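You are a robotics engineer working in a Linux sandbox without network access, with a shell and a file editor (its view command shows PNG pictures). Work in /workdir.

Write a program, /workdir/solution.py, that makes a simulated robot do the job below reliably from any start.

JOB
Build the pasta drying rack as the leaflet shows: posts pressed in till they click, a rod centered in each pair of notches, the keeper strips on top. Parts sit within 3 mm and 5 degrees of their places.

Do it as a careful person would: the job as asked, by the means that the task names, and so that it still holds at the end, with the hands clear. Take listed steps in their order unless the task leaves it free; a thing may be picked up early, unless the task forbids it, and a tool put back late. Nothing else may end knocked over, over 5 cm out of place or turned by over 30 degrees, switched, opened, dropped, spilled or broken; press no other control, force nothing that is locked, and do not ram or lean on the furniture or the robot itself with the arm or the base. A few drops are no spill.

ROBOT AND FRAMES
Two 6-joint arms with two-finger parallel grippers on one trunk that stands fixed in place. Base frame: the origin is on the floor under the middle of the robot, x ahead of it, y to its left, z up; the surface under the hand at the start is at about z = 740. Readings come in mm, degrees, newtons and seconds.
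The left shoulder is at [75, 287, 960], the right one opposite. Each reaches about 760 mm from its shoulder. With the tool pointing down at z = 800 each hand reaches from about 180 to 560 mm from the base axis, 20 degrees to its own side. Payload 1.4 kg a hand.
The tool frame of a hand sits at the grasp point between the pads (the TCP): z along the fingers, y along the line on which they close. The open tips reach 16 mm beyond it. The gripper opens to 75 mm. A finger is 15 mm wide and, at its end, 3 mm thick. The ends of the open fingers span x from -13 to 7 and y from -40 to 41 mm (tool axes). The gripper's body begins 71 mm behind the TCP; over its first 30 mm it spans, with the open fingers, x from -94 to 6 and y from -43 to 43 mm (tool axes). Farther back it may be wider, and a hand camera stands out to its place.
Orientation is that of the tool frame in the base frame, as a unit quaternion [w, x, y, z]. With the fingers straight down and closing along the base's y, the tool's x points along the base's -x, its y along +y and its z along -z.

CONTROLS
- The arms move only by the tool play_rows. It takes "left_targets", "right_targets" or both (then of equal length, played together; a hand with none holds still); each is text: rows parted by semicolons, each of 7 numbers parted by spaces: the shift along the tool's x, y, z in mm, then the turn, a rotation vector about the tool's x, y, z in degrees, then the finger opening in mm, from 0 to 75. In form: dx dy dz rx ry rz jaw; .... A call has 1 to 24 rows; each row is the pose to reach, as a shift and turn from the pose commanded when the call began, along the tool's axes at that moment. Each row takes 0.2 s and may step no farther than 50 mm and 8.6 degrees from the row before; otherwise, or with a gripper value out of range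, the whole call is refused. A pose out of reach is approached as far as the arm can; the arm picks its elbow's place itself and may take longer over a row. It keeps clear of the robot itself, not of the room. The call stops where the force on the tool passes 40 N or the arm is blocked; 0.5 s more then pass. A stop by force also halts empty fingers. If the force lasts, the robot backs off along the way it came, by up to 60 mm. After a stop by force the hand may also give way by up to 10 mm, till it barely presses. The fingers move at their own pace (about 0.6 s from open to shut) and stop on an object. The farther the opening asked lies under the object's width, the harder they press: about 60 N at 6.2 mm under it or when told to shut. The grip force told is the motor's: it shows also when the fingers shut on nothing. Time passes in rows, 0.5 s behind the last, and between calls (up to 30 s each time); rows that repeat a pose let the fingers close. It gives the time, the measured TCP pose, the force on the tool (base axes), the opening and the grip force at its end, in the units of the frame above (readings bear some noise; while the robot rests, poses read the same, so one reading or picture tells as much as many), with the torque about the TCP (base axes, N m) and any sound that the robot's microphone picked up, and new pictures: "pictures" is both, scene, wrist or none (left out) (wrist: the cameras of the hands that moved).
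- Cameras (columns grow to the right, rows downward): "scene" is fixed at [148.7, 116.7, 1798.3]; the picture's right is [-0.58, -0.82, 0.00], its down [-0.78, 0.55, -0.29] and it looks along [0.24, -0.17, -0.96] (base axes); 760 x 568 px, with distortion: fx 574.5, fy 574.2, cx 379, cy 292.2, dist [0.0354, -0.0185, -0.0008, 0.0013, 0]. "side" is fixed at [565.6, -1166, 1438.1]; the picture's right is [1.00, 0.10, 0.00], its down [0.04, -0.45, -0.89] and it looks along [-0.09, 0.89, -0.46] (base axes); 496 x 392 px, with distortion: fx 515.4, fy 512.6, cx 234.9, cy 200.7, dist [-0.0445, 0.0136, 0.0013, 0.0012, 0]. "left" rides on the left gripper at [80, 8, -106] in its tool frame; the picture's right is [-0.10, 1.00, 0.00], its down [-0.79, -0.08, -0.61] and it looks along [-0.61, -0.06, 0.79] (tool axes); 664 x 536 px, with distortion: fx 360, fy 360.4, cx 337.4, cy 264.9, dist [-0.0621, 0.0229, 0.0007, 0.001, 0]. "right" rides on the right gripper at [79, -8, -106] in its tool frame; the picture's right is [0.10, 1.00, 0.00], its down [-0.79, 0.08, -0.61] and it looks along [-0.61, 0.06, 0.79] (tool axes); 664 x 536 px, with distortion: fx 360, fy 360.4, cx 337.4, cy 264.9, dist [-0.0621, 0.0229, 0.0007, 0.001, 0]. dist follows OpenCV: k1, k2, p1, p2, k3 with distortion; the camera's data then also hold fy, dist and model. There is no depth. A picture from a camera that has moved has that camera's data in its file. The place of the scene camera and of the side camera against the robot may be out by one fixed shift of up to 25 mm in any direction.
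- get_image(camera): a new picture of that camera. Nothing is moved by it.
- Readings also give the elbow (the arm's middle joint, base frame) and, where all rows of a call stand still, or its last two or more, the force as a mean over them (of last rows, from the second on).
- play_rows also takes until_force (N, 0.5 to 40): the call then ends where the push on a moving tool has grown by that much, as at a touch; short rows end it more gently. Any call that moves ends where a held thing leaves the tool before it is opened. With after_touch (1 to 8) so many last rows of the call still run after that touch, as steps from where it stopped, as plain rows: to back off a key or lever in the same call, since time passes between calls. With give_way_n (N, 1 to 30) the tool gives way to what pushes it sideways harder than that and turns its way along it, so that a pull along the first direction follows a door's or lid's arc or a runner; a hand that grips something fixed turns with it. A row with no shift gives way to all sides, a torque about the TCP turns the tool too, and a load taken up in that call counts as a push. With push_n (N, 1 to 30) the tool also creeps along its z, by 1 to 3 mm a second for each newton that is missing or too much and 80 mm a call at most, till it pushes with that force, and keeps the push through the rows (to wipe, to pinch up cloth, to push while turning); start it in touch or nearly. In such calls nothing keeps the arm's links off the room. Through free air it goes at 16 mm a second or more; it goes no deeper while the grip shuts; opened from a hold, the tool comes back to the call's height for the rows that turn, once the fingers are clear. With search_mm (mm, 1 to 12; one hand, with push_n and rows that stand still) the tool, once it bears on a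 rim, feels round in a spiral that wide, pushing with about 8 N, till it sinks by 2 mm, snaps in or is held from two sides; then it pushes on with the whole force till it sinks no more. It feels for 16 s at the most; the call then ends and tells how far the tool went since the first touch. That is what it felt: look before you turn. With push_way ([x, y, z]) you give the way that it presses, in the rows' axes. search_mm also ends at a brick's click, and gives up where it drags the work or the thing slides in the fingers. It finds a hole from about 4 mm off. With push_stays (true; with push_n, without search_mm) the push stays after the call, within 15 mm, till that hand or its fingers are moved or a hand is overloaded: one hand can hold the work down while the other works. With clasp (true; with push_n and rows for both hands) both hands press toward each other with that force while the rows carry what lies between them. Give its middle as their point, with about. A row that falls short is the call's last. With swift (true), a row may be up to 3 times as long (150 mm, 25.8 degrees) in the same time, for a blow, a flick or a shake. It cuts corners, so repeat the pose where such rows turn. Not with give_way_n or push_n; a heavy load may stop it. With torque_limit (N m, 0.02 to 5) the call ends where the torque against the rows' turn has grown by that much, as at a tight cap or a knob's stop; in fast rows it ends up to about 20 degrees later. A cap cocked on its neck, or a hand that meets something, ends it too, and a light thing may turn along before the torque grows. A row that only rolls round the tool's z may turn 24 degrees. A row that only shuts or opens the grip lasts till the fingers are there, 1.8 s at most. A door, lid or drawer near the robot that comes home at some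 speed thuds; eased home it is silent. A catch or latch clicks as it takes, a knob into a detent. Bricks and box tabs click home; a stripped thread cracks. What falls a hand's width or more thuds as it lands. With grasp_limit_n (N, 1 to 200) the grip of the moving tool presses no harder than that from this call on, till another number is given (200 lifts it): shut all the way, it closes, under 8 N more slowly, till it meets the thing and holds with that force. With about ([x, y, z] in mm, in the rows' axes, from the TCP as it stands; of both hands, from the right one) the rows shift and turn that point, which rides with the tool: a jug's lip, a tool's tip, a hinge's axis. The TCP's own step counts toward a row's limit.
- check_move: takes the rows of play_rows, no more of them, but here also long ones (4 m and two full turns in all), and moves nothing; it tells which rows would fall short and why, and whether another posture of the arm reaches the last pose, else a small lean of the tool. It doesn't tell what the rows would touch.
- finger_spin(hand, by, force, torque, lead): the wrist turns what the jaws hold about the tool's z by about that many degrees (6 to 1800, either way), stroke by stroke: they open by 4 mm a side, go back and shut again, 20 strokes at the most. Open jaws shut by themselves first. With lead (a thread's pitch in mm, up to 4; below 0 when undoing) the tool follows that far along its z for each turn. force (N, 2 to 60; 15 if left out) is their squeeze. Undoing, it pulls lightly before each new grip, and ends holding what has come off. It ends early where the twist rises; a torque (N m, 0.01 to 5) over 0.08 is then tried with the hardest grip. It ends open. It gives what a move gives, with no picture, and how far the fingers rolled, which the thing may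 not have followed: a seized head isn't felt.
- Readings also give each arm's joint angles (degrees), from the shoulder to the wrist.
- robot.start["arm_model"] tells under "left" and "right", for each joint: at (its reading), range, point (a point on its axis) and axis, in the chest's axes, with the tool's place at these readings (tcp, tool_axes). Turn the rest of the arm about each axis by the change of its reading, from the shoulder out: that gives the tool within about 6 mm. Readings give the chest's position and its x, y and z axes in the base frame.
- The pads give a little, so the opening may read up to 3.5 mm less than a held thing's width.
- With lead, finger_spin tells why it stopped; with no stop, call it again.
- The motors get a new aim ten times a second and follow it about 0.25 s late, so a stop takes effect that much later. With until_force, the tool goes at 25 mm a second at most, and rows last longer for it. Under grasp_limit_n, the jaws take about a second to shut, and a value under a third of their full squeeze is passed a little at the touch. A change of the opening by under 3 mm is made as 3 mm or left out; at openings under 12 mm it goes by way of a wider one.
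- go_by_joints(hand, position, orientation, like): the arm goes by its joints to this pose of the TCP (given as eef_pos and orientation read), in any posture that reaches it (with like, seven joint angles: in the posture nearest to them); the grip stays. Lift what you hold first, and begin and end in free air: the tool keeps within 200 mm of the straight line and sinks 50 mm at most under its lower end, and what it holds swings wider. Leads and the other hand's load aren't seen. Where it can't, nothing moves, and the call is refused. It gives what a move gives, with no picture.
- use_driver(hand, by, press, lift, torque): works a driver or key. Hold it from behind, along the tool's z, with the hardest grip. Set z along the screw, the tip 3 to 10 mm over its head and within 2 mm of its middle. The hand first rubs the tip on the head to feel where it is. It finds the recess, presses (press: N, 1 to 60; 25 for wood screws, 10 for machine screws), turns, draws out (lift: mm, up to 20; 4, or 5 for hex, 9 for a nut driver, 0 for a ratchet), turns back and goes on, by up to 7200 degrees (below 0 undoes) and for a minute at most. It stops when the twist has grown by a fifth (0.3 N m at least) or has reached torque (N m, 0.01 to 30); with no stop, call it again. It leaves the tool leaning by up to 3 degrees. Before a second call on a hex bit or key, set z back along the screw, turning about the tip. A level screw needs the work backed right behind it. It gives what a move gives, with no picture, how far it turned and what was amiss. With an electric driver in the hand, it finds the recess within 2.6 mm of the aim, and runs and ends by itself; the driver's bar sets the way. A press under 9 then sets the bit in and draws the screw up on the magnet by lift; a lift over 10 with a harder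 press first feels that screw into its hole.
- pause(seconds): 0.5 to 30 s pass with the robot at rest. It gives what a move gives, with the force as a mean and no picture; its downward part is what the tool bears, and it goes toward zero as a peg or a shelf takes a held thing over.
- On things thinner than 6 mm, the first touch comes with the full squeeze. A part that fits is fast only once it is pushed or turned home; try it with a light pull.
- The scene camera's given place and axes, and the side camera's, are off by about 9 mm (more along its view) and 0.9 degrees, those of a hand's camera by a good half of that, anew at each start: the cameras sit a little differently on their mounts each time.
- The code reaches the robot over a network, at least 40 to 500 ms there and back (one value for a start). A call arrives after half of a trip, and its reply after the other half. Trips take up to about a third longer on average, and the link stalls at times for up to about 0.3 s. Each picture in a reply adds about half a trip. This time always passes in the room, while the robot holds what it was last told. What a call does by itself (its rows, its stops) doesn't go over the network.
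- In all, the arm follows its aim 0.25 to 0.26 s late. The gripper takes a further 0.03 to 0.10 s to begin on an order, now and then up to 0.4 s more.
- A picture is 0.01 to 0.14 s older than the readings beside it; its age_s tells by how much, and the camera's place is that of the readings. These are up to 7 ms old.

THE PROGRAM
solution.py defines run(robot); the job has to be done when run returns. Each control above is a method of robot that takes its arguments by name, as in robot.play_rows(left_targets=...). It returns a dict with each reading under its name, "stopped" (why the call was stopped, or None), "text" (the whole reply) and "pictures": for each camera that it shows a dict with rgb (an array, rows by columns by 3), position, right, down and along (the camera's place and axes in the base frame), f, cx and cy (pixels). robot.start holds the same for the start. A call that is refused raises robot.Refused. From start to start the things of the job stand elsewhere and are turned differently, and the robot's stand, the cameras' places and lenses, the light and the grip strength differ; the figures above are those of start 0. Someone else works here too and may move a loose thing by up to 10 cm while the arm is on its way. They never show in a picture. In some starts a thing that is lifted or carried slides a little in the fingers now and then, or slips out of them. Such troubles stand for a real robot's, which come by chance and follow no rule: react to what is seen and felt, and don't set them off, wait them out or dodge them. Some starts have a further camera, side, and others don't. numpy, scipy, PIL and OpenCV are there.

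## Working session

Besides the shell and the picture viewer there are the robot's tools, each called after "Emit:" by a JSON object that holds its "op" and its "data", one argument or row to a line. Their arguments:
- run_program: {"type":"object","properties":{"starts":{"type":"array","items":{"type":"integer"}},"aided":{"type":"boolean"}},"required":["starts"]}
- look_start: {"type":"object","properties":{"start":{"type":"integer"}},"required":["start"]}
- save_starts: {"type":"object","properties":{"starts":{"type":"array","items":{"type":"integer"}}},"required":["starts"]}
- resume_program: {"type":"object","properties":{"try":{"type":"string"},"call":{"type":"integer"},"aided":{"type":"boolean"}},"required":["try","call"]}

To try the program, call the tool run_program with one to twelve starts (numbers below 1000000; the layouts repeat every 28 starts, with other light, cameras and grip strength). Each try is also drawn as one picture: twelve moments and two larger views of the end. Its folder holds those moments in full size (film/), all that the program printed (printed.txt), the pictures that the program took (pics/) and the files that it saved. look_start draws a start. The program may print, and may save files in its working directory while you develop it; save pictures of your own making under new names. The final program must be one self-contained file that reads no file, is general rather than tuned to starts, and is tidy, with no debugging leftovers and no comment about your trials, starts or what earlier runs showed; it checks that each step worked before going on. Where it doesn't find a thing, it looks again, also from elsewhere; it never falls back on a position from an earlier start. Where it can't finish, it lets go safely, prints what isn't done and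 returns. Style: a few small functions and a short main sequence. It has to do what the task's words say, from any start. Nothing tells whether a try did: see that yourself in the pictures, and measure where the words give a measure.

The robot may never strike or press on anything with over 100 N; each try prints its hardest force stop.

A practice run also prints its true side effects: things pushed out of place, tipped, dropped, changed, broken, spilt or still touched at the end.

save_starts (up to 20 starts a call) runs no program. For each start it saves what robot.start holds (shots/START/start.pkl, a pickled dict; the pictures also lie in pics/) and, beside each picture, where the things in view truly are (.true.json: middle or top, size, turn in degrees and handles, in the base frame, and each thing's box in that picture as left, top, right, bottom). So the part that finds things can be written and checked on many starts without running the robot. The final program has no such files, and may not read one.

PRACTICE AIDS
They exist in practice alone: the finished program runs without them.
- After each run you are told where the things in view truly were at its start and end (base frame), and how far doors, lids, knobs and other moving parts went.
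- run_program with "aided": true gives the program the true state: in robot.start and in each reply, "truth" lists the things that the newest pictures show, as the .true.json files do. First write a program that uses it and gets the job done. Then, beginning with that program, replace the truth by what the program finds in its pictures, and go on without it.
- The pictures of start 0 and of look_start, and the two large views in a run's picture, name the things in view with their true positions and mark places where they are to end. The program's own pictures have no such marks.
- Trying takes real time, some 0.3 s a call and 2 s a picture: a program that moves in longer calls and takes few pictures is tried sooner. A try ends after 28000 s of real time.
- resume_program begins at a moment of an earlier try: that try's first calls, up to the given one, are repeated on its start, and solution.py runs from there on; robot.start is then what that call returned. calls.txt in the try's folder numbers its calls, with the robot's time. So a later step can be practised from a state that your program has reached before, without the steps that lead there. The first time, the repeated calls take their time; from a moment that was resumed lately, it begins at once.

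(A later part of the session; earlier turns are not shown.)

View /workdir/pics/m12.png

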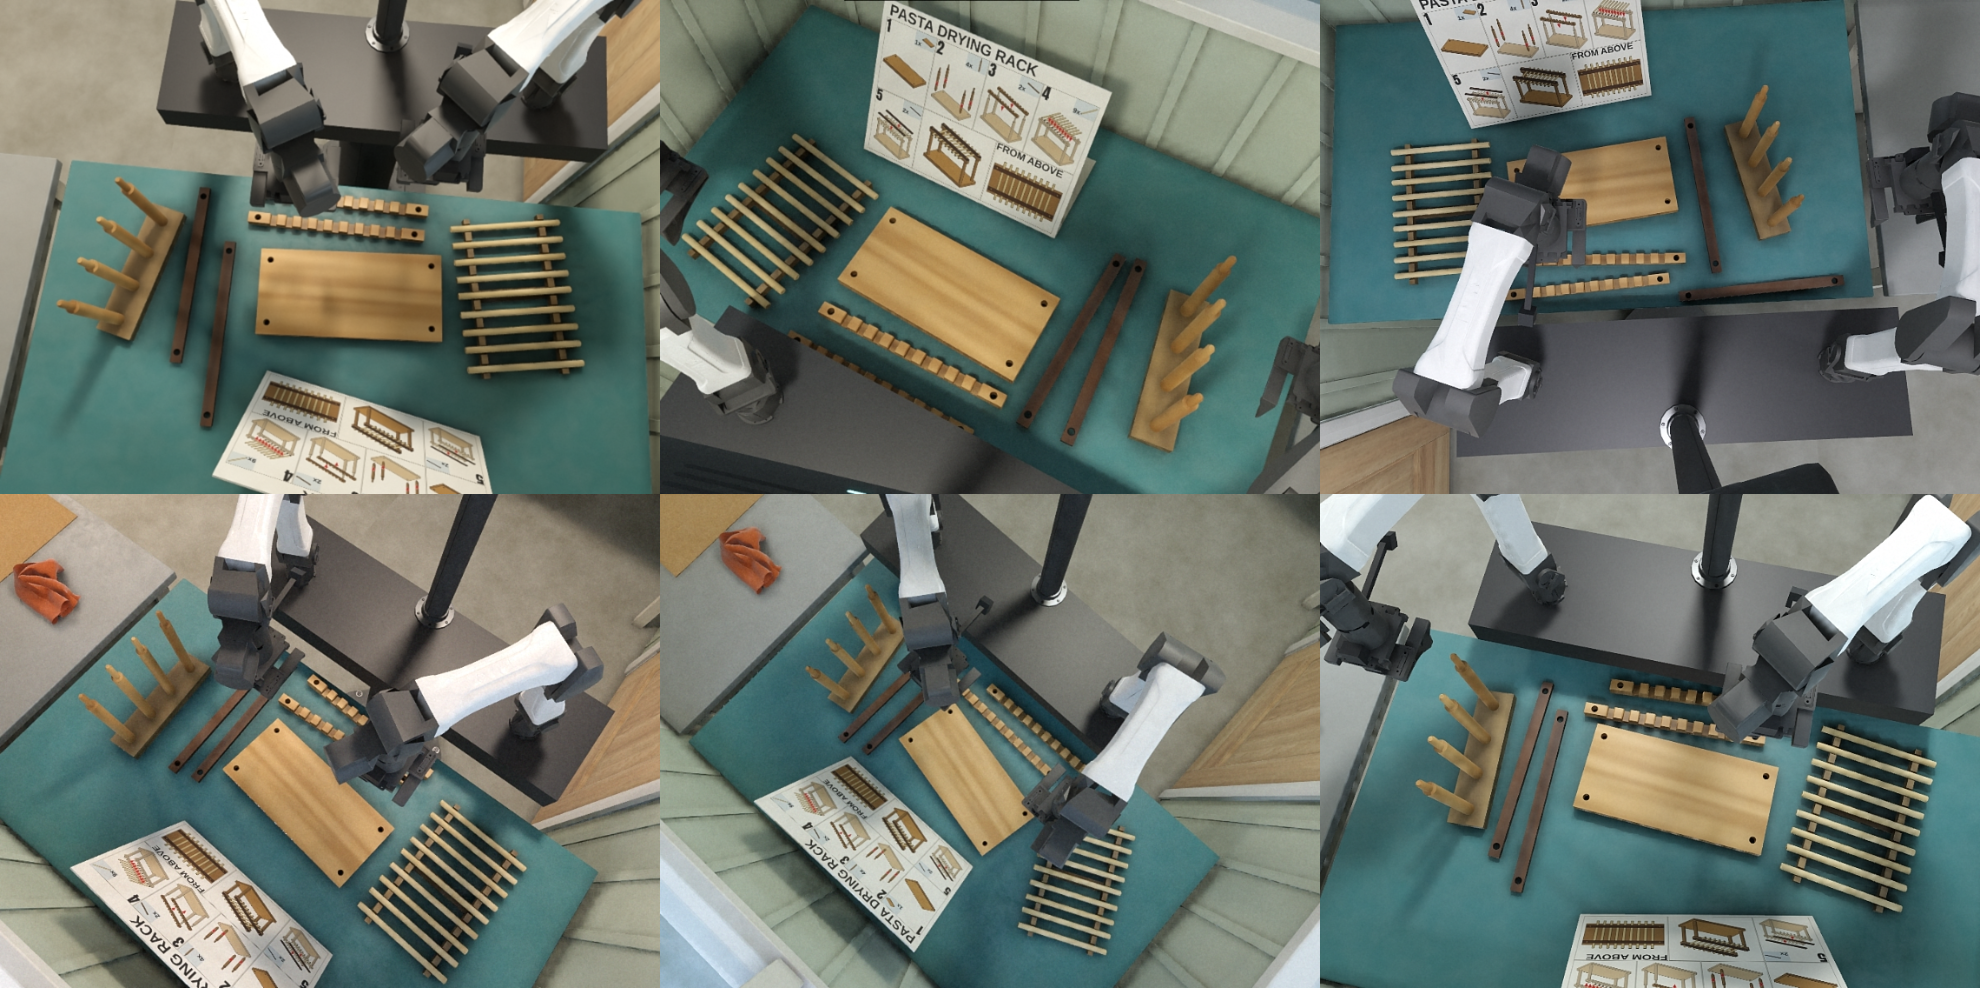

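View /workdir/pics/m18.png

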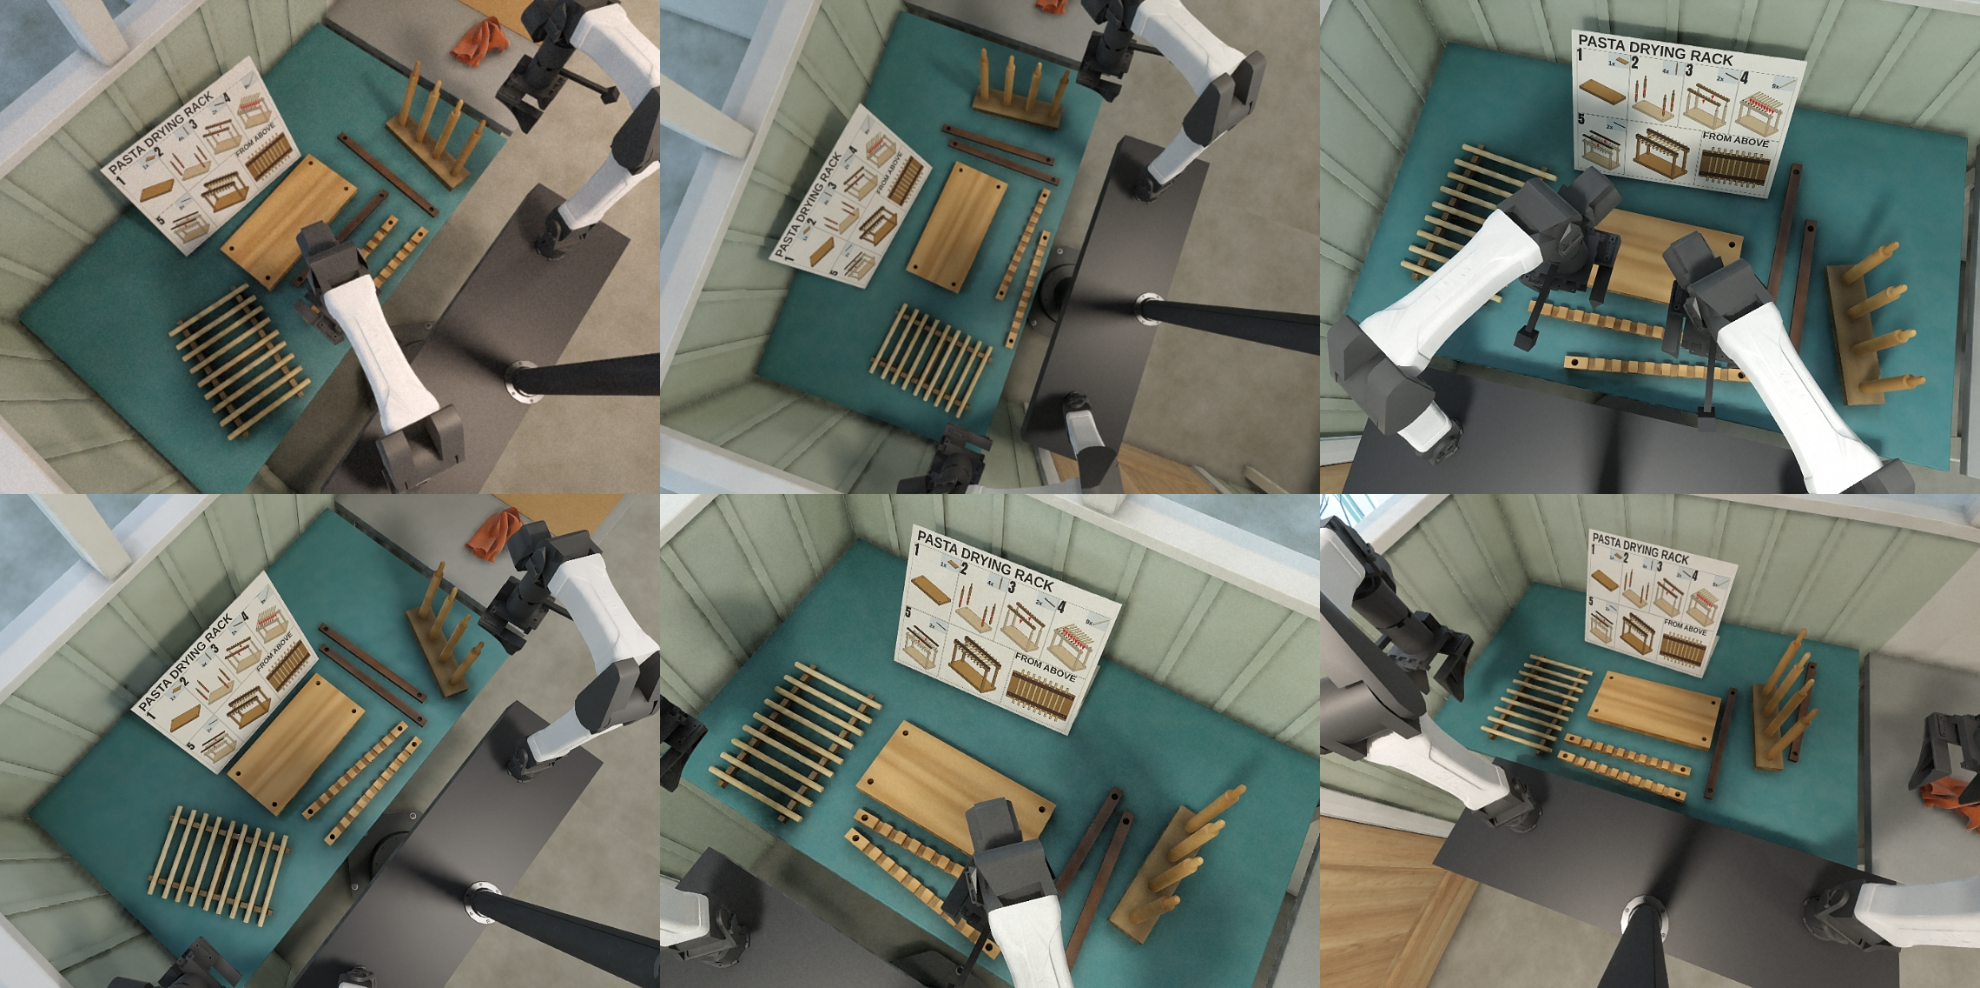

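View /workdir/pics/m24.png

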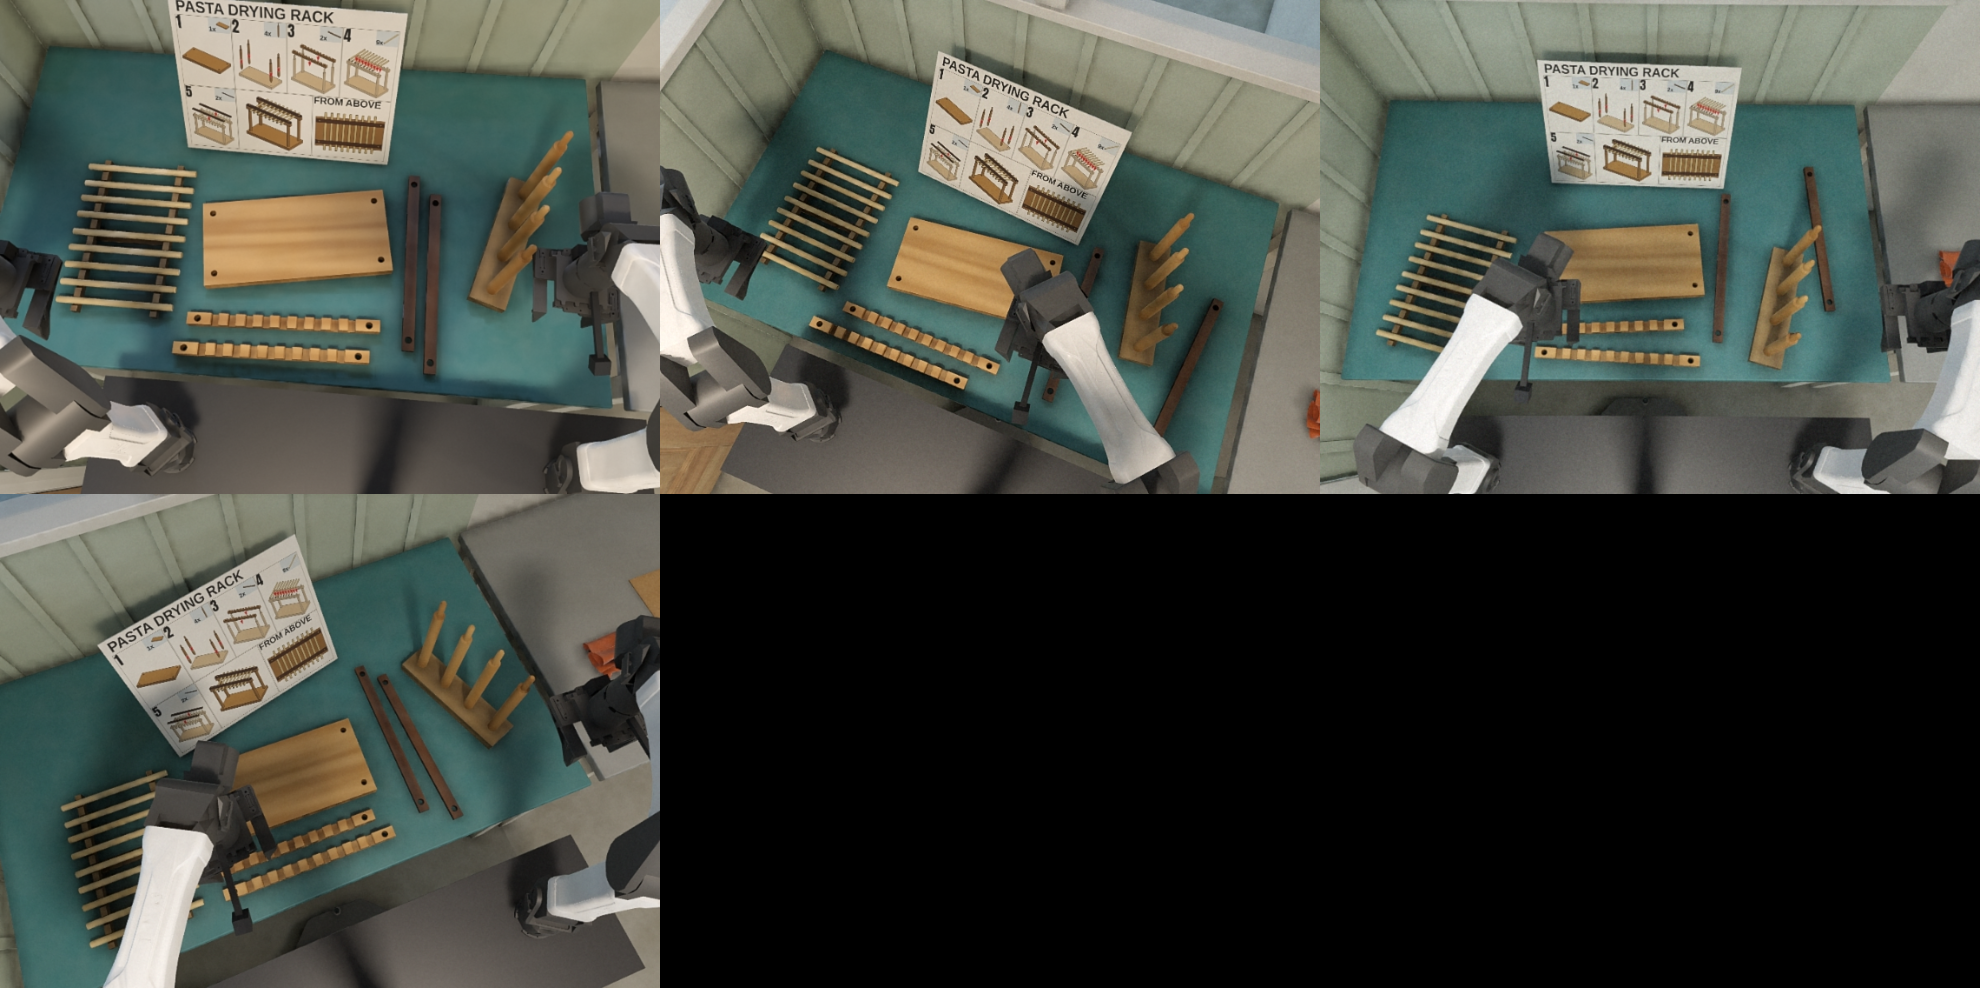

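```bash
cd /workdir; cat > k0.py <<'E'
import pickle,numpy as np
from scipy.spatial.transform import Rotation as Rot
np.set_printoptions(precision=3,suppress=True,linewidth=200)
def home(m,q0):
    P=np.array(m['point'],float);A=np.array(m['axis'],float);t=np.array(m['tcp']);R=np.array(m['tool_axes']).T
    for j in range(6,-1,-1):
        if j==2: continue
        r=Rot.from_rotvec(A[j]/np.linalg.norm(A[j])*np.radians(q0[j]-m['at'][j])).as_matrix()
        for k in range(j+1,7):
            P[k]=P[j]+r@(P[k]-P[j]);A[k]=r@A[k]
        t=P[j]+r@(t-P[j]);R=r@R
    return P,A,t,R
for h in ['left','right']:
    L=[]
    for s in range(28):
        d=pickle.load(open(f'shots/{s}/start.pkl','rb'))
        P,A,t,R=home(d['arm_model'][h],[0,0,0,90,0,90,0])
        L.append(np.r_[P.ravel(),A.ravel(),t,R.ravel()])
        p=d['pictures'][h]
        q=d[h+'_orientation'];Rt=Rot.from_quat(q[1:]+q[:1]).as_matrix()
        if s<8: print(s,h,d['chest position'],Rt.T@(p['position']-d[h+'_eef_pos']),Rt.T@p['right'],Rt.T@p['along'],p['f'],p['fy'],p['cx'],p['cy'],p['dist'],p['rgb'].shape, np.array(d['arm_model'][h]['tcp'])+[0,0,960]-d[h+'_eef_pos'])
    L=np.array(L);print(L.mean(0).reshape(-1,3));print(L.std(0).max())
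for s in range(28):
    d=pickle.load(open(f'shots/{s}/start.pkl','rb'));p=d['pictures']['side'];print(s,p['position'],p['along'],p['f'],p['rgb'].shape,d['pictures']['right']['f'],d['pictures']['right']['dist'])
E
python3 k0.py
```

```text
0 left [-0.1, 0.1, 960.1] [  78.568    7.912 -106.507] [-0.096  0.995  0.001] [-0.61  -0.059  0.791] 360.0 360.4 337.4 264.9 [-0.062  0.023  0.001  0.001  0.   ] (536, 664, 3) [ 0.1 -0.2 -0.2]
1 left [0.0, 0.0, 960.1] [  78.38     7.685 -107.185] [-0.097  0.995 -0.002] [-0.609 -0.058  0.791] 360.0 360.4 337.4 264.9 [-0.062  0.023  0.001  0.001  0.   ] (536, 664, 3) [-0.1  0.   0.2]
2 left [0.1, -0.1, 960.0] [  79.037    6.153 -106.784] [-0.096  0.995 -0.002] [-0.611 -0.058  0.79 ] 360.0 360.4 337.4 264.9 [-0.062  0.023  0.001  0.001  0.   ] (536, 664, 3) [ 0.1 -0.2 -0.1]
3 left [0.1, -0.1, 960.1] [  78.761    7.769 -106.851] [-0.097  0.995 -0.002] [-0.61  -0.058  0.79 ] 360.0 360.4 337.4 264.9 [-0.062  0.023  0.001  0.001  0.   ] (536, 664, 3) [ 0.  -0.1  0. ]
4 left [0.1, -0.2, 959.9] [  78.703    7.9   -106.909] [-0.097  0.995  0.001] [-0.607 -0.06   0.793] 360.0 360.4 337.4 264.9 [-0.062  0.023  0.001  0.001  0.   ] (536, 664, 3) [ 0.  -0.2 -0.1]
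5 left [-0.0, -0.1, 959.8] [  79.928    8.565 -106.673] [-0.1    0.995 -0.   ] [-0.608 -0.061  0.791] 360.0 360.4 337.4 264.9 [-0.062  0.023  0.001  0.001  0.   ] (536, 664, 3) [ 0.  -0.2 -0.2]
6 left [-0.1, 0.2, 960.2] [  79.782    8.549 -106.904] [-0.098  0.995 -0.   ] [-0.608 -0.06   0.791] 360.0 360.4 337.4 264.9 [-0.062  0.023  0.001  0.001  0.   ] (536, 664, 3) [ 0.1 -0.1  0.1]
7 left [0.1, -0.0, 960.1] [  78.204    7.581 -107.023] [-0.096  0.995  0.002] [-0.609 -0.06   0.791] 360.0 360.4 337.4 264.9 [-0.062  0.023  0.001  0.001  0.   ] (536, 664, 3) [ 0.3 -0.2  0. ]
[[ 60.    300.    -40.9  ]
 [ 80.004 299.975  -0.   ]
 [ 80.004 299.975  -0.   ]
 [ 79.997 299.974 263.995]
 [324.992 299.973 324.003]
 [398.993 300.003 363.515]
 [434.292 300.003 324.006]
 [  0.      0.     -1.   ]
 [  0.      1.      0.   ]
 [  0.      0.      0.   ]
 [  0.      1.     -0.   ]
 [  0.      1.     -0.   ]
 [  0.      0.      1.   ]
 [ -1.      0.      0.   ]
 [565.297 299.996 280.007]
 [ -0.      0.      1.   ]
 [ -0.      1.     -0.   ]
 [ -1.     -0.     -0.   ]]
0.07545478329973179
0 right [-0.1, 0.1, 960.1] [  78.836   -7.412 -106.994] [ 0.099  0.995 -0.001] [-0.608  0.061  0.792] 360.0 360.4 337.4 264.9 [-0.062  0.023  0.001  0.001  0.   ] (536, 664, 3) [0.  0.1 0.1]
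1 right [0.0, 0.0, 960.1] [  78.439   -7.719 -106.998] [0.097 0.995 0.   ] [-0.608  0.059  0.792] 360.0 360.4 337.4 264.9 [-0.062  0.023  0.001  0.001  0.   ] (536, 664, 3) [-0.1  0.   0.2]
2 right [0.1, -0.1, 960.0] [  79.203   -8.659 -106.871] [ 0.097  0.995 -0.001] [-0.61  0.06  0.79] 360.0 360.4 337.4 264.9 [-0.062  0.023  0.001  0.001  0.   ] (536, 664, 3) [-0.1  0.   0.1]
3 right [0.1, -0.1, 960.1] [  78.642   -7.683 -106.911] [0.097 0.995 0.   ] [-0.609  0.059  0.791] 360.0 360.4 337.4 264.9 [-0.062  0.023  0.001  0.001  0.   ] (536, 664, 3) [ 0.  -0.2  0. ]
4 right [0.1, -0.2, 959.9] [  78.829   -7.744 -106.666] [0.096 0.995 0.001] [-0.607  0.058  0.792] 360.0 360.4 337.4 264.9 [-0.062  0.023  0.001  0.001  0.   ] (536, 664, 3) [ 0.  -0.1 -0.1]
5 right [-0.0, -0.1, 959.8] [  80.034   -7.295 -107.222] [ 0.096  0.995 -0.   ] [-0.608  0.059  0.792] 360.0 360.4 337.4 264.9 [-0.062  0.023  0.001  0.001  0.   ] (536, 664, 3) [-0.3 -0.1  0.2]
6 right [-0.1, 0.2, 960.2] [  79.645   -7.101 -106.736] [0.098 0.995 0.   ] [-0.609  0.06   0.791] 360.0 360.4 337.4 264.9 [-0.062  0.023  0.001  0.001  0.   ] (536, 664, 3) [ 0.  -0.1  0. ]
7 right [0.1, -0.0, 960.1] [  78.847   -8.144 -106.866] [0.097 0.995 0.001] [-0.61   0.059  0.79 ] 360.0 360.4 337.4 264.9 [-0.062  0.023  0.001  0.001  0.   ] (536, 664, 3) [-0.2 -0.2  0. ]
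[[  60.    -300.     -40.9  ]
 [  80.004 -299.975   -0.   ]
 [  80.004 -299.975   -0.   ]
 [  79.991 -299.968  263.991]
 [ 325.014 -299.97   323.998]
 [ 399.011 -299.995  363.487]
 [ 434.31  -299.999  323.99 ]
 [   0.       0.       1.   ]
 [  -0.       1.       0.   ]
 [   0.       0.       0.   ]
 [  -0.       1.      -0.   ]
 [  -0.       1.      -0.   ]
 [  -0.       0.      -1.   ]
 [   1.       0.      -0.   ]
 [ 565.311 -299.988  279.982]
 [  -0.      -0.       1.   ]
 [   0.       1.       0.   ]
 [  -1.       0.      -0.   ]]
0.05955078172341648
0 [  565.6 -1166.   1438.1] [-0.087  0.886 -0.456] 515.4 (392, 496, 3) 360.0 [-0.062  0.023  0.001  0.001  0.   ]
1 [ 247.9 -801.1 1195.4] [ 0.252  0.875 -0.414] 470.0 (392, 496, 3) 360.0 [-0.062  0.023  0.001  0.001  0.   ]
2 [  152.9 -1095.7  1163. ] [ 0.238  0.944 -0.23 ] 515.4 (392, 496, 3) 360.0 [-0.062  0.023  0.001  0.001  0.   ]
3 [  124.5 -1115.8  1295.8] [ 0.326  0.877 -0.354] 515.4 (392, 496, 3) 360.0 [-0.062  0.023  0.001  0.001  0.   ]
4 [ 126.9 -704.8 1230.3] [ 0.425  0.77  -0.476] 431.9 (392, 496, 3) 360.0 [-0.062  0.023  0.001  0.001  0.   ]
5 [  98.7 -974.2 1107.8] [ 0.409  0.852 -0.326] 515.4 (392, 496, 3) 360.0 [-0.062  0.023  0.001  0.001  0.   ]
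6 [  72.8 -712.1 1268.2] [ 0.468  0.753 -0.462] 509.7 (392, 496, 3) 360.0 [-0.062  0.023  0.001  0.001  0.   ]
7 [  23.5 -664.  1188.4] [ 0.5    0.777 -0.381] 401.4 (392, 496, 3) 360.0 [-0.062  0.023  0.001  0.001  0.   ]
8 [ 273.7 -780.5 1278. ] [ 0.19   0.856 -0.48 ] 492.7 (392, 496, 3) 360.0 [-0.062  0.023  0.001  0.001  0.   ]
9 [  27.2 -688.8 1168.2] [ 0.472  0.805 -0.359] 436.7 (392, 496, 3) 360.0 [-0.062  0.023  0.001  0.001  0.   ]
10 [-304.8 -787.5 1639.2] [ 0.487  0.671 -0.559] 515.4 (392, 496, 3) 360.0 [-0.062  0.023  0.001  0.001  0.   ]
11 [ 354.1 -719.7 1290.1] [ 0.132  0.86  -0.494] 474.4 (392, 496, 3) 360.0 [-0.062  0.023  0.001  0.001  0.   ]
12 [ -15.7 -784.9 1076.3] [ 0.554  0.78  -0.291] 393.7 (392, 496, 3) 360.0 [-0.062  0.023  0.001  0.001  0.   ]
13 [ 182.6 -817.6 1159.7] [ 0.213  0.931 -0.296] 515.4 (392, 496, 3) 360.0 [-0.062  0.023  0.001  0.001  0.   ]
14 [ 702.  -756.5 1186.7] [-0.388  0.844 -0.371] 514.2 (392, 496, 3) 360.0 [-0.062  0.023  0.001  0.001  0.   ]
15 [  55.1 -750.9 1177. ] [ 0.49   0.757 -0.431] 489.9 (392, 496, 3) 360.0 [-0.062  0.023  0.001  0.001  0.   ]
16 [  81.1 -594.5 1285.1] [ 0.428  0.74  -0.519] 464.7 (392, 496, 3) 360.0 [-0.062  0.023  0.001  0.001  0.   ]
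17 [ -525.1 -1840.5  1688.9] [ 0.421  0.826 -0.376] 515.4 (392, 496, 3) 360.0 [-0.062  0.023  0.001  0.001  0.   ]
18 [  40.7 -794.  1140.3] [ 0.527  0.781 -0.335] 508.5 (392, 496, 3) 360.0 [-0.062  0.023  0.001  0.001  0.   ]
19 [-333.1 -983.2 1201.9] [ 0.625  0.736 -0.261] 515.4 (392, 496, 3) 360.0 [-0.062  0.023  0.001  0.001  0.   ]
20 [  22.5 -738.4 1181.8] [ 0.509  0.769 -0.387] 485.9 (392, 496, 3) 360.0 [-0.062  0.023  0.001  0.001  0.   ]
21 [ 202.  -540.  1697.4] [ 0.249  0.485 -0.839] 366.6 (392, 496, 3) 360.0 [-0.062  0.023  0.001  0.001  0.   ]
22 [   50.8 -1016.4  1283.1] [ 0.383  0.855 -0.35 ] 515.4 (392, 496, 3) 360.0 [-0.062  0.023  0.001  0.001  0.   ]
23 [ 559.2 -827.9 1215.8] [-0.016  0.913 -0.408] 493.2 (392, 496, 3) 360.0 [-0.062  0.023  0.001  0.001  0.   ]
24 [ -641.2 -1002.3  1547.1] [ 0.666  0.64  -0.383] 515.4 (392, 496, 3) 360.0 [-0.062  0.023  0.001  0.001  0.   ]
25 [  102.7 -1144.   1115. ] [ 0.302  0.93  -0.21 ] 515.4 (392, 496, 3) 360.0 [-0.062  0.023  0.001  0.001  0.   ]
26 [ 723.2 -848.9 1279.9] [-0.342  0.775 -0.532] 384.1 (392, 496, 3) 360.0 [-0.062  0.023  0.001  0.001  0.   ]
27 [ 576.2 -871.4 1178. ] [-0.137  0.927 -0.35 ] 515.4 (392, 496, 3) 360.0 [-0.062  0.023  0.001  0.001  0.   ]
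```

```bash
mkdir -p /workdir/dev && cd /workdir/dev && cat > base.py <<'E'
import numpy as np, pickle, time
from scipy.spatial.transform import Rotation as Rot
np.set_printoptions(precision=2,suppress=True,linewidth=200)
SIDE={'left':1,'right':-1}
def rv(v): return Rot.from_rotvec(np.asarray(v,float),degrees=True).as_matrix()
def vr(R): return Rot.from_matrix(R).as_rotvec(degrees=True)
def Rx(a): return rv([a,0,0])
def Ry(a): return rv([0,a,0])
def Rz(a): return rv([0,0,a])
def T_(R=None,p=None):
    T=np.eye(4)
    if R is not None: T[:3,:3]=R
    if p is not None: T[:3,3]=p
    return T
inv=np.linalg.inv
LO=np.array([-148,-88,2,-88,2,-118.]);HI=np.array([173,118,175,88,178,118.])
def fk(h,q,chain=False):
    s=SIDE[h]
    T1=T_(Rz(-s*q[0]),[60,300*s,960])
    T2=T1@T_(Ry(q[1]),[20,0,0])
    T3=T2@T_(Ry(q[2]-90),[0,0,264])
    T4=T3@T_(Ry(q[3]),[245,0,60])
    T5=T4@T_(Rz(s*(q[4]-90)),[74,0,0])
    T6=T5@T_(Rx(-s*q[5]))
    T=T6@T_(Ry(90),[166.3,0,-44])
    return [T1,T2,T3,T4,T5,T6,T] if chain else T
def ik(h,T):
    s=SIDE[h];R=T[:3,:3]
    w=T[:3,3]-44*R[:,0]-166.3*R[:,2]-[60,300*s,960]
    az=np.arctan2(w[1],w[0]);A=Rz(-np.degrees(az))@R;z=A[:,2]
    yaw=np.arcsin(np.clip(z[1],-1,1));pit=np.arctan2(-z[2],z[0])
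    r=np.hypot(w[0],w[1])-20-74*np.cos(pit);hh=w[2]+74*np.sin(pit)
    d=np.hypot(r,hh);L2=np.hypot(245,60)
    c=(264**2+L2**2-d*d)/(2*264*L2)
    if abs(c)>1: return None
    el=np.degrees(np.arccos(c));b=np.degrees(np.arccos(np.clip((264**2+d*d-L2**2)/(2*264*d),-1,1)))
    q2=90-np.degrees(np.arctan2(hh,r))-b
    q3=180-el+np.degrees(np.arctan2(60,245))
    q4=np.degrees(pit)-q2-(q3-90)
    B=(Ry(np.degrees(pit))@Rz(np.degrees(yaw))).T@A@Ry(-90)
    return np.array([-s*np.degrees(az),q2,q3,q4,90+s*np.degrees(yaw),-s*np.degrees(np.arctan2(B[2,1],B[1,1]))])
def margin(h,T):
    q=ik(h,T)
    if q is None: return -99
    return min((q-LO).min(),(HI-q).min(),q[2]-25)
def tool(p,az=0,tilt=0,roll=0,side=0):
    """az: heading, tilt: forward from straight down, roll about z"""
    return T_(Rz(az)@Ry(180-tilt)@Rx(side)@Rz(roll),p)
def pose_of(r,h):
    q=r[h+'_orientation'];return T_(Rot.from_quat(list(q[1:])+[q[0]]).as_matrix(),r[h+'_eef_pos'])
def q_of(r,h): return np.delete(np.array(r[h+'_joint angles'],float),2)
def cam_of(p): return T_(np.array([p['right'],p['down'],p['along']]).T,p['position'])
E
cat > t.py <<'E'
from base import *
for s in range(3):
  d=pickle.load(open(f'../shots/{s}/start.pkl','rb'))
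  for h in SIDE:
    q=q_of(d,h);T=fk(h,q);P=pose_of(d,h);print(T[:3,3]-P[:3,3],vr(T[:3,:3].T@P[:3,:3]),ik(h,T)-q)
for h in SIDE:
  for i in range(5):
    q=np.random.uniform([-60,-30,40,-80,20,-110],[60,60,150,80,160,110]);print(ik(h,fk(h,q))-q)
# reach: radial range vs tilt at heights
for z in [760,800,900,960,1010,1040,1080]:
  print('z',z,end=': ')
  for t in [0,15,30,45,60,75,90]:
    ok=[r for r in range(60,900,5) if margin('right',tool([60+r,-300,z],0,t))>3]
    print(f't{t}',(ok[0],ok[-1]) if ok else None,end=' ')
  print()
E
python3 t.py
```

```text
[ 0.46 -0.13 -0.32] [0.03 0.06 0.04] [ 0. -0. -0.  0.  0.  0.]
[-0.1  -0.02 -0.1 ] [ 0.09 -0.1   0.04] [ 0. -0.  0. -0. -0.  0.]
[-0.55 -0.08  0.38] [ 0.06 -0.05  0.05] [-0. -0.  0. -0.  0. -0.]
[-0.32  0.05  0.01] [-0.07 -0.09  0.06] [ 0.  0. -0.  0.  0.  0.]
[ 0.07 -0.23 -0.21] [ 0.04 -0.05  0.13] [ 0. -0. -0.  0.  0.  0.]
[0.06 0.04 0.1 ] [ 0.04  0.05 -0.03] [ 0. -0. -0.  0.  0.  0.]
[ 0.  0.  0. -0.  0.  0.]
[-0.  0. -0. -0.  0. -0.]
[ 0.  0. -0.  0.  0.  0.]
[ 0. -0.  0.  0. -0.  0.]
[-0.  0.  0. -0.  0.  0.]
[ 0.  0. -0.  0.  0.  0.]
[ 0. -0.  0. -0. -0. -0.]
[-0. -0.  0. -0.  0. -0.]
[-0. -0. -0.  0.  0. -0.]
[-0. -0.  0. -0.  0. -0.]
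z 760: t0 (70, 485) t15 (130, 550) t30 (200, 610) t45 (260, 670) t60 (325, 715) t75 (470, 740) t90 (595, 745) 
z 800: t0 (60, 480) t15 (95, 545) t30 (175, 605) t45 (250, 665) t60 (305, 715) t75 (435, 745) t90 (580, 755) 
z 900: t0 (60, 445) t15 (60, 515) t30 (60, 585) t45 (120, 650) t60 (185, 705) t75 (330, 750) t90 (485, 770) 
z 960: t0 (60, 395) t15 (60, 490) t30 (60, 555) t45 (90, 625) t60 (160, 690) t75 (220, 740) t90 (350, 770) 
z 1010: t0 (150, 300) t15 (90, 450) t30 (65, 530) t45 (90, 605) t60 (125, 670) t75 (195, 725) t90 (290, 760) 
z 1040: t0 None t15 (130, 410) t30 (85, 505) t45 (90, 585) t60 (125, 655) t75 (175, 715) t90 (230, 755) 
z 1080: t0 None t15 (240, 300) t30 (120, 475) t45 (90, 555) t60 (125, 635) t75 (150, 700) t90 (210, 745) 
```

```bash
cd /workdir/dev && cat > mv.py <<'E'

LOG=[]
class Bot:
    def __init__(s,robot):
        s.r=robot;s.last=robot.start
        s.cmd={h:pose_of(robot.start,h) for h in SIDE};s.jaw={h:75 for h in SIDE}
    def log(s,r,tag=''):
        s.last=r
        LOG.append(dict(tag=tag,cmd={h:s.cmd[h].copy() for h in SIDE},r={k:v for k,v in r.items() if k not in('scene','side','left','right')}))
    def rows(s,h,poses,jaw=None,tag='',**kw):
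        if jaw is not None: s.jaw[h]=jaw
        out=[]
        for P in poses:
            D=inv(s.cmd[h])@P
            out.append(' '.join('%.2f'%v for v in [*D[:3,3],*vr(D[:3,:3]),s.jaw[h]]))
        r=s.r.play_rows(**{h+'_targets':'; '.join(out)},**kw)
        s.cmd[h]=poses[-1] if not r['stopped'] else pose_of(r,h)
        s.log(r,tag)
        return r
    def line(s,A,B,step=40,turn=7):
        w=vr(A[:3,:3].T@B[:3,:3]);d=B[:3,3]-A[:3,3]
        n=int(max(1,np.ceil(np.linalg.norm(d)/step),np.ceil(np.linalg.norm(w)/turn)))
        return [T_(A[:3,:3]@rv(w*k/n),A[:3,3]+d*k/n) for k in range(1,n+1)]
    def go(s,h,B,step=40,hold=1,pictures='none',**kw):
        P=s.line(s.cmd[h],B,step)+[B]*hold
        while P:
            r=s.rows(h,P[:24],pictures=pictures if len(P)<=24 else 'none',**kw);P=P[24:]
            if r['stopped']: print('STOP',r['stopped']);break
        return r
    def err(s,h):
        P=pose_of(s.last,h);return np.r_[P[:3,3]-s.cmd[h][:3,3],vr(P[:3,:3]@s.cmd[h][:3,:3].T)]
def dump(name='log.pkl'): pickle.dump(LOG,open(name,'wb'))
E
cat > e1.py <<'E'

def run(robot):
    b=Bot(robot);t0=time.time()
    print([k for k in robot.start], [m for m in dir(robot) if not m.startswith('_')])
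    r=b.go('left',tool([300,300,1000],0,0),pictures='wrist');print(r['text']);print(list(r));print(b.err('left'),time.time()-t0)
    r=robot.pause(seconds=1);print(r['text']);b.log(r);print(b.err('left'))
    r=robot.get_image(camera='scene');print(r['text']);print(list(r),time.time()-t0)
    try: print(robot.check_move(left_targets='0 0 -100 0 0 0 75; -500 0 0 0 0 0 75')['text'])
    except Exception as e: print(e)
    for P in [tool([480,180,950],0,0),tool([480,180,880],0,0),tool([440,300,850],0,0),tool([500,300,800],0,0),tool([350,320,820],0,0),tool([300,300,800],0,0),tool([400,200,900],-30,30),tool([400,200,900],-30,0,60),tool([400,200,900],-30,0,-60),tool([400,300,950],0,0),tool([420,520,900],0,0),tool([420,500,1000],0,10),tool([420,100,1000],-40,20),tool([400,-50,1020],-50,45),tool([380,-140,980],-60,60),tool([380,-140,860],-60,60),tool([400,-70,830],-60,30),tool([400,-70,1000],-60,40),tool([300,400,1000],0,10)]:
        r=b.go('left',P,pictures='wrist',tag='cal');print(margin('left',P),b.err('left'),r['left_contact_force'],r['clock'],time.time()-t0)
    dump()
E
cat base.py mv.py e1.py > ../solution.py
```

```text
(no output)
```

Emit:
{"op": "run_program", "data": {
  "starts": [10],
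  "aided": true
}}

```text
start 10: the program ran to its end; ended at 43 s after 23 calls; force stops 0; side effects: none; picture: runs/003_start10/film.png
truly, at the start (base frame, mm): pasta rack base middle [454.0, 179.0, 753.0], turned -85.0 degrees; notched rail middle [315.0, 186.0, 751.0], turned -93.0 degrees; keeper strip middle [415.0, -71.0, 746.0], turned -7.0 degrees; notched rail middle [263.0, 214.0, 751.0], turned -91.0 degrees; keeper strip middle [415.0, -140.0, 746.0], turned -3.0 degrees; drying rod middle [234.0, 527.0, 758.0], turned -89.0 degrees; drying rod middle [269.0, 527.0, 758.0], turned -89.0 degrees; drying rod middle [304.0, 528.0, 758.0], turned -89.0 degrees; drying rod middle [339.0, 529.0, 758.0], turned -89.0 degrees; drying rod middle [371.0, 529.0, 758.0], turned -89.0 degrees; drying rod middle [409.0, 530.0, 758.0], turned -89.0 degrees; drying rod middle [444.0, 531.0, 758.0], turned -89.0 degrees; drying rod middle [476.0, 531.0, 758.0], turned -89.0 degrees; drying rod middle [514.0, 532.0, 758.0], turned -89.0 degrees; rack post middle [325.0, -265.0, 872.0], turned -86.0 degrees; rack post middle [395.0, -260.0, 872.0], turned -86.0 degrees
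truly, at the end (base frame, mm): pasta rack base middle [454.0, 179.0, 753.0], turned -85.0 degrees; notched rail middle [315.0, 186.0, 751.0], turned -93.0 degrees; keeper strip middle [415.0, -71.0, 746.0], turned -7.0 degrees; notched rail middle [263.0, 214.0, 751.0], turned -91.0 degrees; keeper strip middle [415.0, -140.0, 746.0], turned -3.0 degrees; drying rod middle [234.0, 527.0, 758.0], turned -89.0 degrees; drying rod middle [269.0, 527.0, 758.0], turned -89.0 degrees; drying rod middle [304.0, 528.0, 758.0], turned -89.0 degrees; drying rod middle [339.0, 529.0, 758.0], turned -89.0 degrees; drying rod middle [371.0, 529.0, 758.0], turned -89.0 degrees; drying rod middle [409.0, 530.0, 758.0], turned -89.0 degrees; drying rod middle [444.0, 531.0, 758.0], turned -89.0 degrees; drying rod middle [476.0, 531.0, 758.0], turned -89.0 degrees; drying rod middle [514.0, 532.0, 758.0], turned -89.0 degrees; rack post middle [325.0, -265.0, 872.0], turned -86.0 degrees; rack post middle [395.0, -260.0, 872.0], turned -86.0 degrees
.01, -0.01]
right_gripper_width: 75.0
right_finger_force: 0.0
right_joint angles: [-16.4, 26.0, 0.0, 94.5, 59.1, 89.9, -17.2]
right_elbow: [189.9, -338.1, 1197.1]
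chest position: [0.1, 0.1, 960.0]
chest axes: [[1.0, 0.0, 0.0], [0.0, 1.0, 0.0], [0.0, 0.0, 1.0]]
[-1.9  -3.6   1.7  -0.57 -0.46 -0.34]
taken
['stopped', 'text', 'taken', 'truth', 'pictures'] 3.945932149887085
left hand would fall short: row 1, 2 (row 1: joint 4 at its end (1 is at the shoulder); short by 69.0 mm and 0.0 degrees; no clear posture reaches the last pose from here)
-9.138497943716828 [-7.9   8.6   1.6  -1.26 -2.52 -0.23] [-12.8, 3.6, -4.5] 5.9 5.8857457637786865
12.5528853573081 [-17.2   10.9   -6.2   -0.34   1.15  -0.23] [9.2, -1.5, 0.3] 7.2 7.38610053062439
29.48538842845464 [-17.7    8.9   -4.2   -0.46   1.03   0.23] [6.1, 0.6, 0.1] 8.9 9.266127824783325
26.729087028231397 [-15.     9.7    8.1   -0.34  -1.15   0.11] [-8.6, -1.1, 0.3] 10.2 10.809079885482788
45.900657181792695 [-17.9    9.5    3.3   -0.46   0.8    0.11] [6.7, -0.7, -1.2] 11.8 12.846800088882446
45.81531950025345 [-15.1   11.     3.9   -0.34   0.69  -0.34] [4.1, 1.2, -1.0] 13.1 14.32158350944519
54.10116353056024 [-21.9   12.    -6.6    0.68   1.83   0.67] [1.3, 0.8, -1.5] 15.4 16.653177738189697
25.99725164521928 [-16.1   10.6    3.2   -0.81  -0.32   0.65] [-4.9, 2.2, -0.8] 18.3 19.62298274040222
24.33504709313101 [-16.3    8.2   -1.     0.15   0.75  -0.93] [5.4, -1.3, 0.3] 22.7 23.357571125030518
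13.761279837624244 [-16.2    9.3   -6.1    0.23   0.69   0.11] [0.4, -0.7, -1.4] 24.6 25.40160369873047
12.945189188087994 [-17.     8.6    4.9    1.15  -0.8    0.34] [-6.5, -4.3, -1.6] 26.7 27.325891971588135
5.120202477064851 [-14.4   11.1   -6.7    0.03   0.94  -0.34] [-3.9, -2.0, -4.6] 28.1 28.80612802505493
22.815837697644923 [-21.4   12.     3.    -0.12   0.28  -0.56] [-3.7, 2.9, -2.3] 31.0 31.95648169517517
54.6614298435609 [-18.4   12.5   -3.4    0.72   0.38  -0.41] [5.6, -5.1, 2.4] 32.7 33.86583495140076
72.96647401083594 [-15.2   12.4    9.1   -0.45  -0.61   0.68] [-0.8, 1.9, 1.7] 34.2 35.53266477584839
64.56786960555796 [-14.3    9.3   11.6   -0.72  -0.75   0.72] [-0.3, 1.4, 3.4] 35.6 37.31605005264282
61.843320520571936 [-17.9    6.6    6.1   -1.03  -0.21   0.02] [-4.1, 3.2, -0.4] 37.5 39.14995789527893
47.53161006786927 [-15.    10.8   -9.4    1.24   0.03   0.12] [0.4, -1.1, -2.4] 39.4 40.942919969558716
16.390062518197368 [-14.     7.5    3.1   -0.24  -0.91   0.09] [-3.1, -2.7, -2.3] 42.9 44.11687111854553
```

```bash
cd /workdir; ls runs/003_start10 runs/003_start10/pics | head -80; head -c 3500 runs/003_start10/printed.txt; head -5 runs/003_start10/calls.txt
```

```text
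runs/003_start10:
calls.txt
film
film.png
log.pkl
pics
printed.txt
solution.py

runs/003_start10/pics:
000_left.json
000_left.png
000_right.json
000_right.png
000_scene.json
000_scene.png
000_side.json
000_side.png
001_left.json
001_left.png
003_scene.json
003_scene.png
005_left.json
005_left.png
006_left.json
006_left.png
007_left.json
007_left.png
008_left.json
008_left.png
010_left.json
010_left.png
011_left.json
011_left.png
012_left.json
012_left.png
014_left.json
014_left.png
015_left.json
015_left.png
017_left.json
017_left.png
018_left.json
018_left.png
019_left.json
019_left.png
021_left.json
021_left.png
022_left.json
022_left.png
023_left.json
023_left.png
025_left.json
025_left.png
026_left.json
026_left.png
027_left.json
027_left.png
029_left.json
029_left.png
['stopped', 'text', 'clock', 'left_eef_pos', 'left_orientation', 'left_contact_force', 'left_wrist_torque', 'left_gripper_width', 'left_finger_force', 'left_joint angles', 'left_elbow', 'right_eef_pos', 'right_orientation', 'right_contact_force', 'right_wrist_torque', 'right_gripper_width', 'right_finger_force', 'right_joint angles', 'right_elbow', 'chest position', 'chest axes', 'truth', 'pictures', 'arm_model'] ['Refused', 'start']
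clock: 2.2
left_eef_pos: [298.1, 296.3, 1001.6]
left_orientation: [0.004, 0.002, 1.0, -0.005]
left_contact_force: [-5.1, 0.6, -3.6]
left_wrist_torque: [-0.02, -0.08, -0.05]
left_gripper_width: 75.0
left_finger_force: 0.1
left_joint angles: [0.5, 1.9, 0.0, 97.8, 79.9, 89.5, 0.2]
left_elbow: [89.1, 300.1, 1224.1]
right_eef_pos: [379.9, -407.4, 884.2]
right_orientation: [0.004, -0.007, 1.0, -0.001]
right_contact_force: [-0.6, 0.5, -0.7]
right_wrist_torque: [0.0, -0.01, -0.01]
right_gripper_width: 75.0
right_finger_force: 0.1
right_joint angles: [-16.4, 26.0, 0.0, 94.5, 59.1, 89.9, -17.2]
right_elbow: [189.9, -338.1, 1197.1]
left joints allow a turn about the tool's z of: [120.0, -120.0]
chest position: [0.1, 0.1, 960.0]
chest axes: [[1.0, 0.0, 0.0], [0.0, 1.0, 0.0], [0.0, 0.0, 1.0]]
['stopped', 'text', 'clock', 'left_eef_pos', 'left_orientation', 'left_contact_force', 'left_wrist_torque', 'left_gripper_width', 'left_finger_force', 'left_joint angles', 'left_elbow', 'right_eef_pos', 'right_orientation', 'right_contact_force', 'right_wrist_torque', 'right_gripper_width', 'right_finger_force', 'right_joint angles', 'right_elbow', "left joints allow a turn about the tool's z of", 'chest position', 'chest axes', 'truth', 'pictures']
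[-1.9  -3.7   1.6  -0.57 -0.46 -0.23] 2.09493088722229
clock: 3.9
left_eef_pos: [298.1, 296.4, 1001.7]
left_orientation: [0.004, 0.003, 1.0, -0.005]
left_contact_force: [-4.9, 1.4, -3.1]
left_mean force: [-3.99, 0.46, -2.95]
left_wrist_torque: [-0.06, -0.09, -0.07]
left_gripper_width: 75.0
left_finger_force: 0.1
left_joint angles: [0.5, 1.9, 0.0, 97.7, 79.9, 89.5, 0.2]
left_elbow: [89.1, 300.1, 1224.1]
right_eef_pos: [379.9, -407.4, 884.2]
right_orientation: [0.004, -0.007, 1.0, -0.001]
right_contact_force: [-0.1, 0.0, -1.0]
right_mean force: [-0.16, 0.03, -0.01]
right_wrist_torque: [-0.02, -0.01, -0.01]
right_gripper_width: 75.0
right_finger_force: 0.0
right_joint angles: [-16.4, 26.0, 0.0, 94.5, 59.1, 89.9, -17.2]
right_elbow: [189.9, -338.1, 1197.1]
chest position: [0.1, 0.1, 960.0]
chest axes: [[1.0, 0.0, 0.0], [0.0, 1.0, 0.0], [0.0, 0.0, 1.0]]
[-1.9  -3.6   1.7  -0.57 -0.46 -0.34]
taken
['stopped', 'text', 'taken', 'truth', 'pictures'] 3.945932149887085
left hand would fall short: row 1, 2 (row 1: joint 4 at its end (1 is at the shoulder); short by 69.0 mm and 0.0 degrees; no clear posture reaches the last pose from here)
-9.138497943716828 [-7.9   8.6   1.6  -1.26 -2.52 -0.23] [-12.8, 3.6, -4.5] 5.9 5.8857457637786865
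12.5528853573081 [-17.2   10.9   -6.2   -0.34   1.15  -0.23] [9.2, -1.5, 0.3] 7.2 7.38610053062439
29.48538842845464 [-17.7    8.9   -4.2   -0.46   1.03   0.23] [6.1, 0.6, 0.1] 8.9 9.266127824783325
26.729087028231397 [-15.     9.7    8.1   -0.34  -1.15   0.11] [-8.6, -1.1, 0.3] 10.2 10.809079885482788
45.900657181792695 [-17.9    9.5    3.3   -0.46   0.8    0.11] [6.7, -0.7, -1.2] 11.8 12.846800088882446
45.81531950025345 [-15.1   11.     3.9   -0.34   0.69  -0.34] [4.1, 1.2, -1.0] 13.1 14.32158350944519
54.10116353056024 [-21.9   12.    -6.6    0.68   1.83   0.67] 1 2.2 s play_rows
2 3.9 s pause
3 4.0 s get_image
4 4.1 s check_move
5 5.9 s play_rows
```

```bash
cd /workdir; cat > dev/mont.py <<'E'
import sys,cv2,numpy as np
def mont(files,out,cols=3,scale=1.0,label=True):
    L=[]
    for f in files:
        im=cv2.imread(f) if isinstance(f,str) else f
        if L and im.shape!=L0: im=cv2.resize(im,(L0[1],L0[0]))
        if not L: L0=im.shape
        if label and isinstance(f,str): cv2.putText(im,f.split('/')[-1][:-4],(4,16),0,0.55,(0,255,255),2)
        L.append(cv2.resize(im,None,fx=scale,fy=scale,interpolation=cv2.INTER_AREA if scale<1 else cv2.INTER_CUBIC))
    while len(L)%cols: L.append(L[0]*0)
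    cv2.imwrite(out,np.vstack([np.hstack(L[i:i+cols]) for i in range(0,len(L),cols)]))
if __name__=='__main__':
    mont(sys.argv[3:],'/workdir/pics/m.png',int(sys.argv[1]),float(sys.argv[2]))
E
cd runs/003_start10/pics; python3 /workdir/dev/mont.py 3 1 006_left.png 008_left.png 011_left.png 018_left.png 023_left.png 025_left.png
```

```text
(no output)
```

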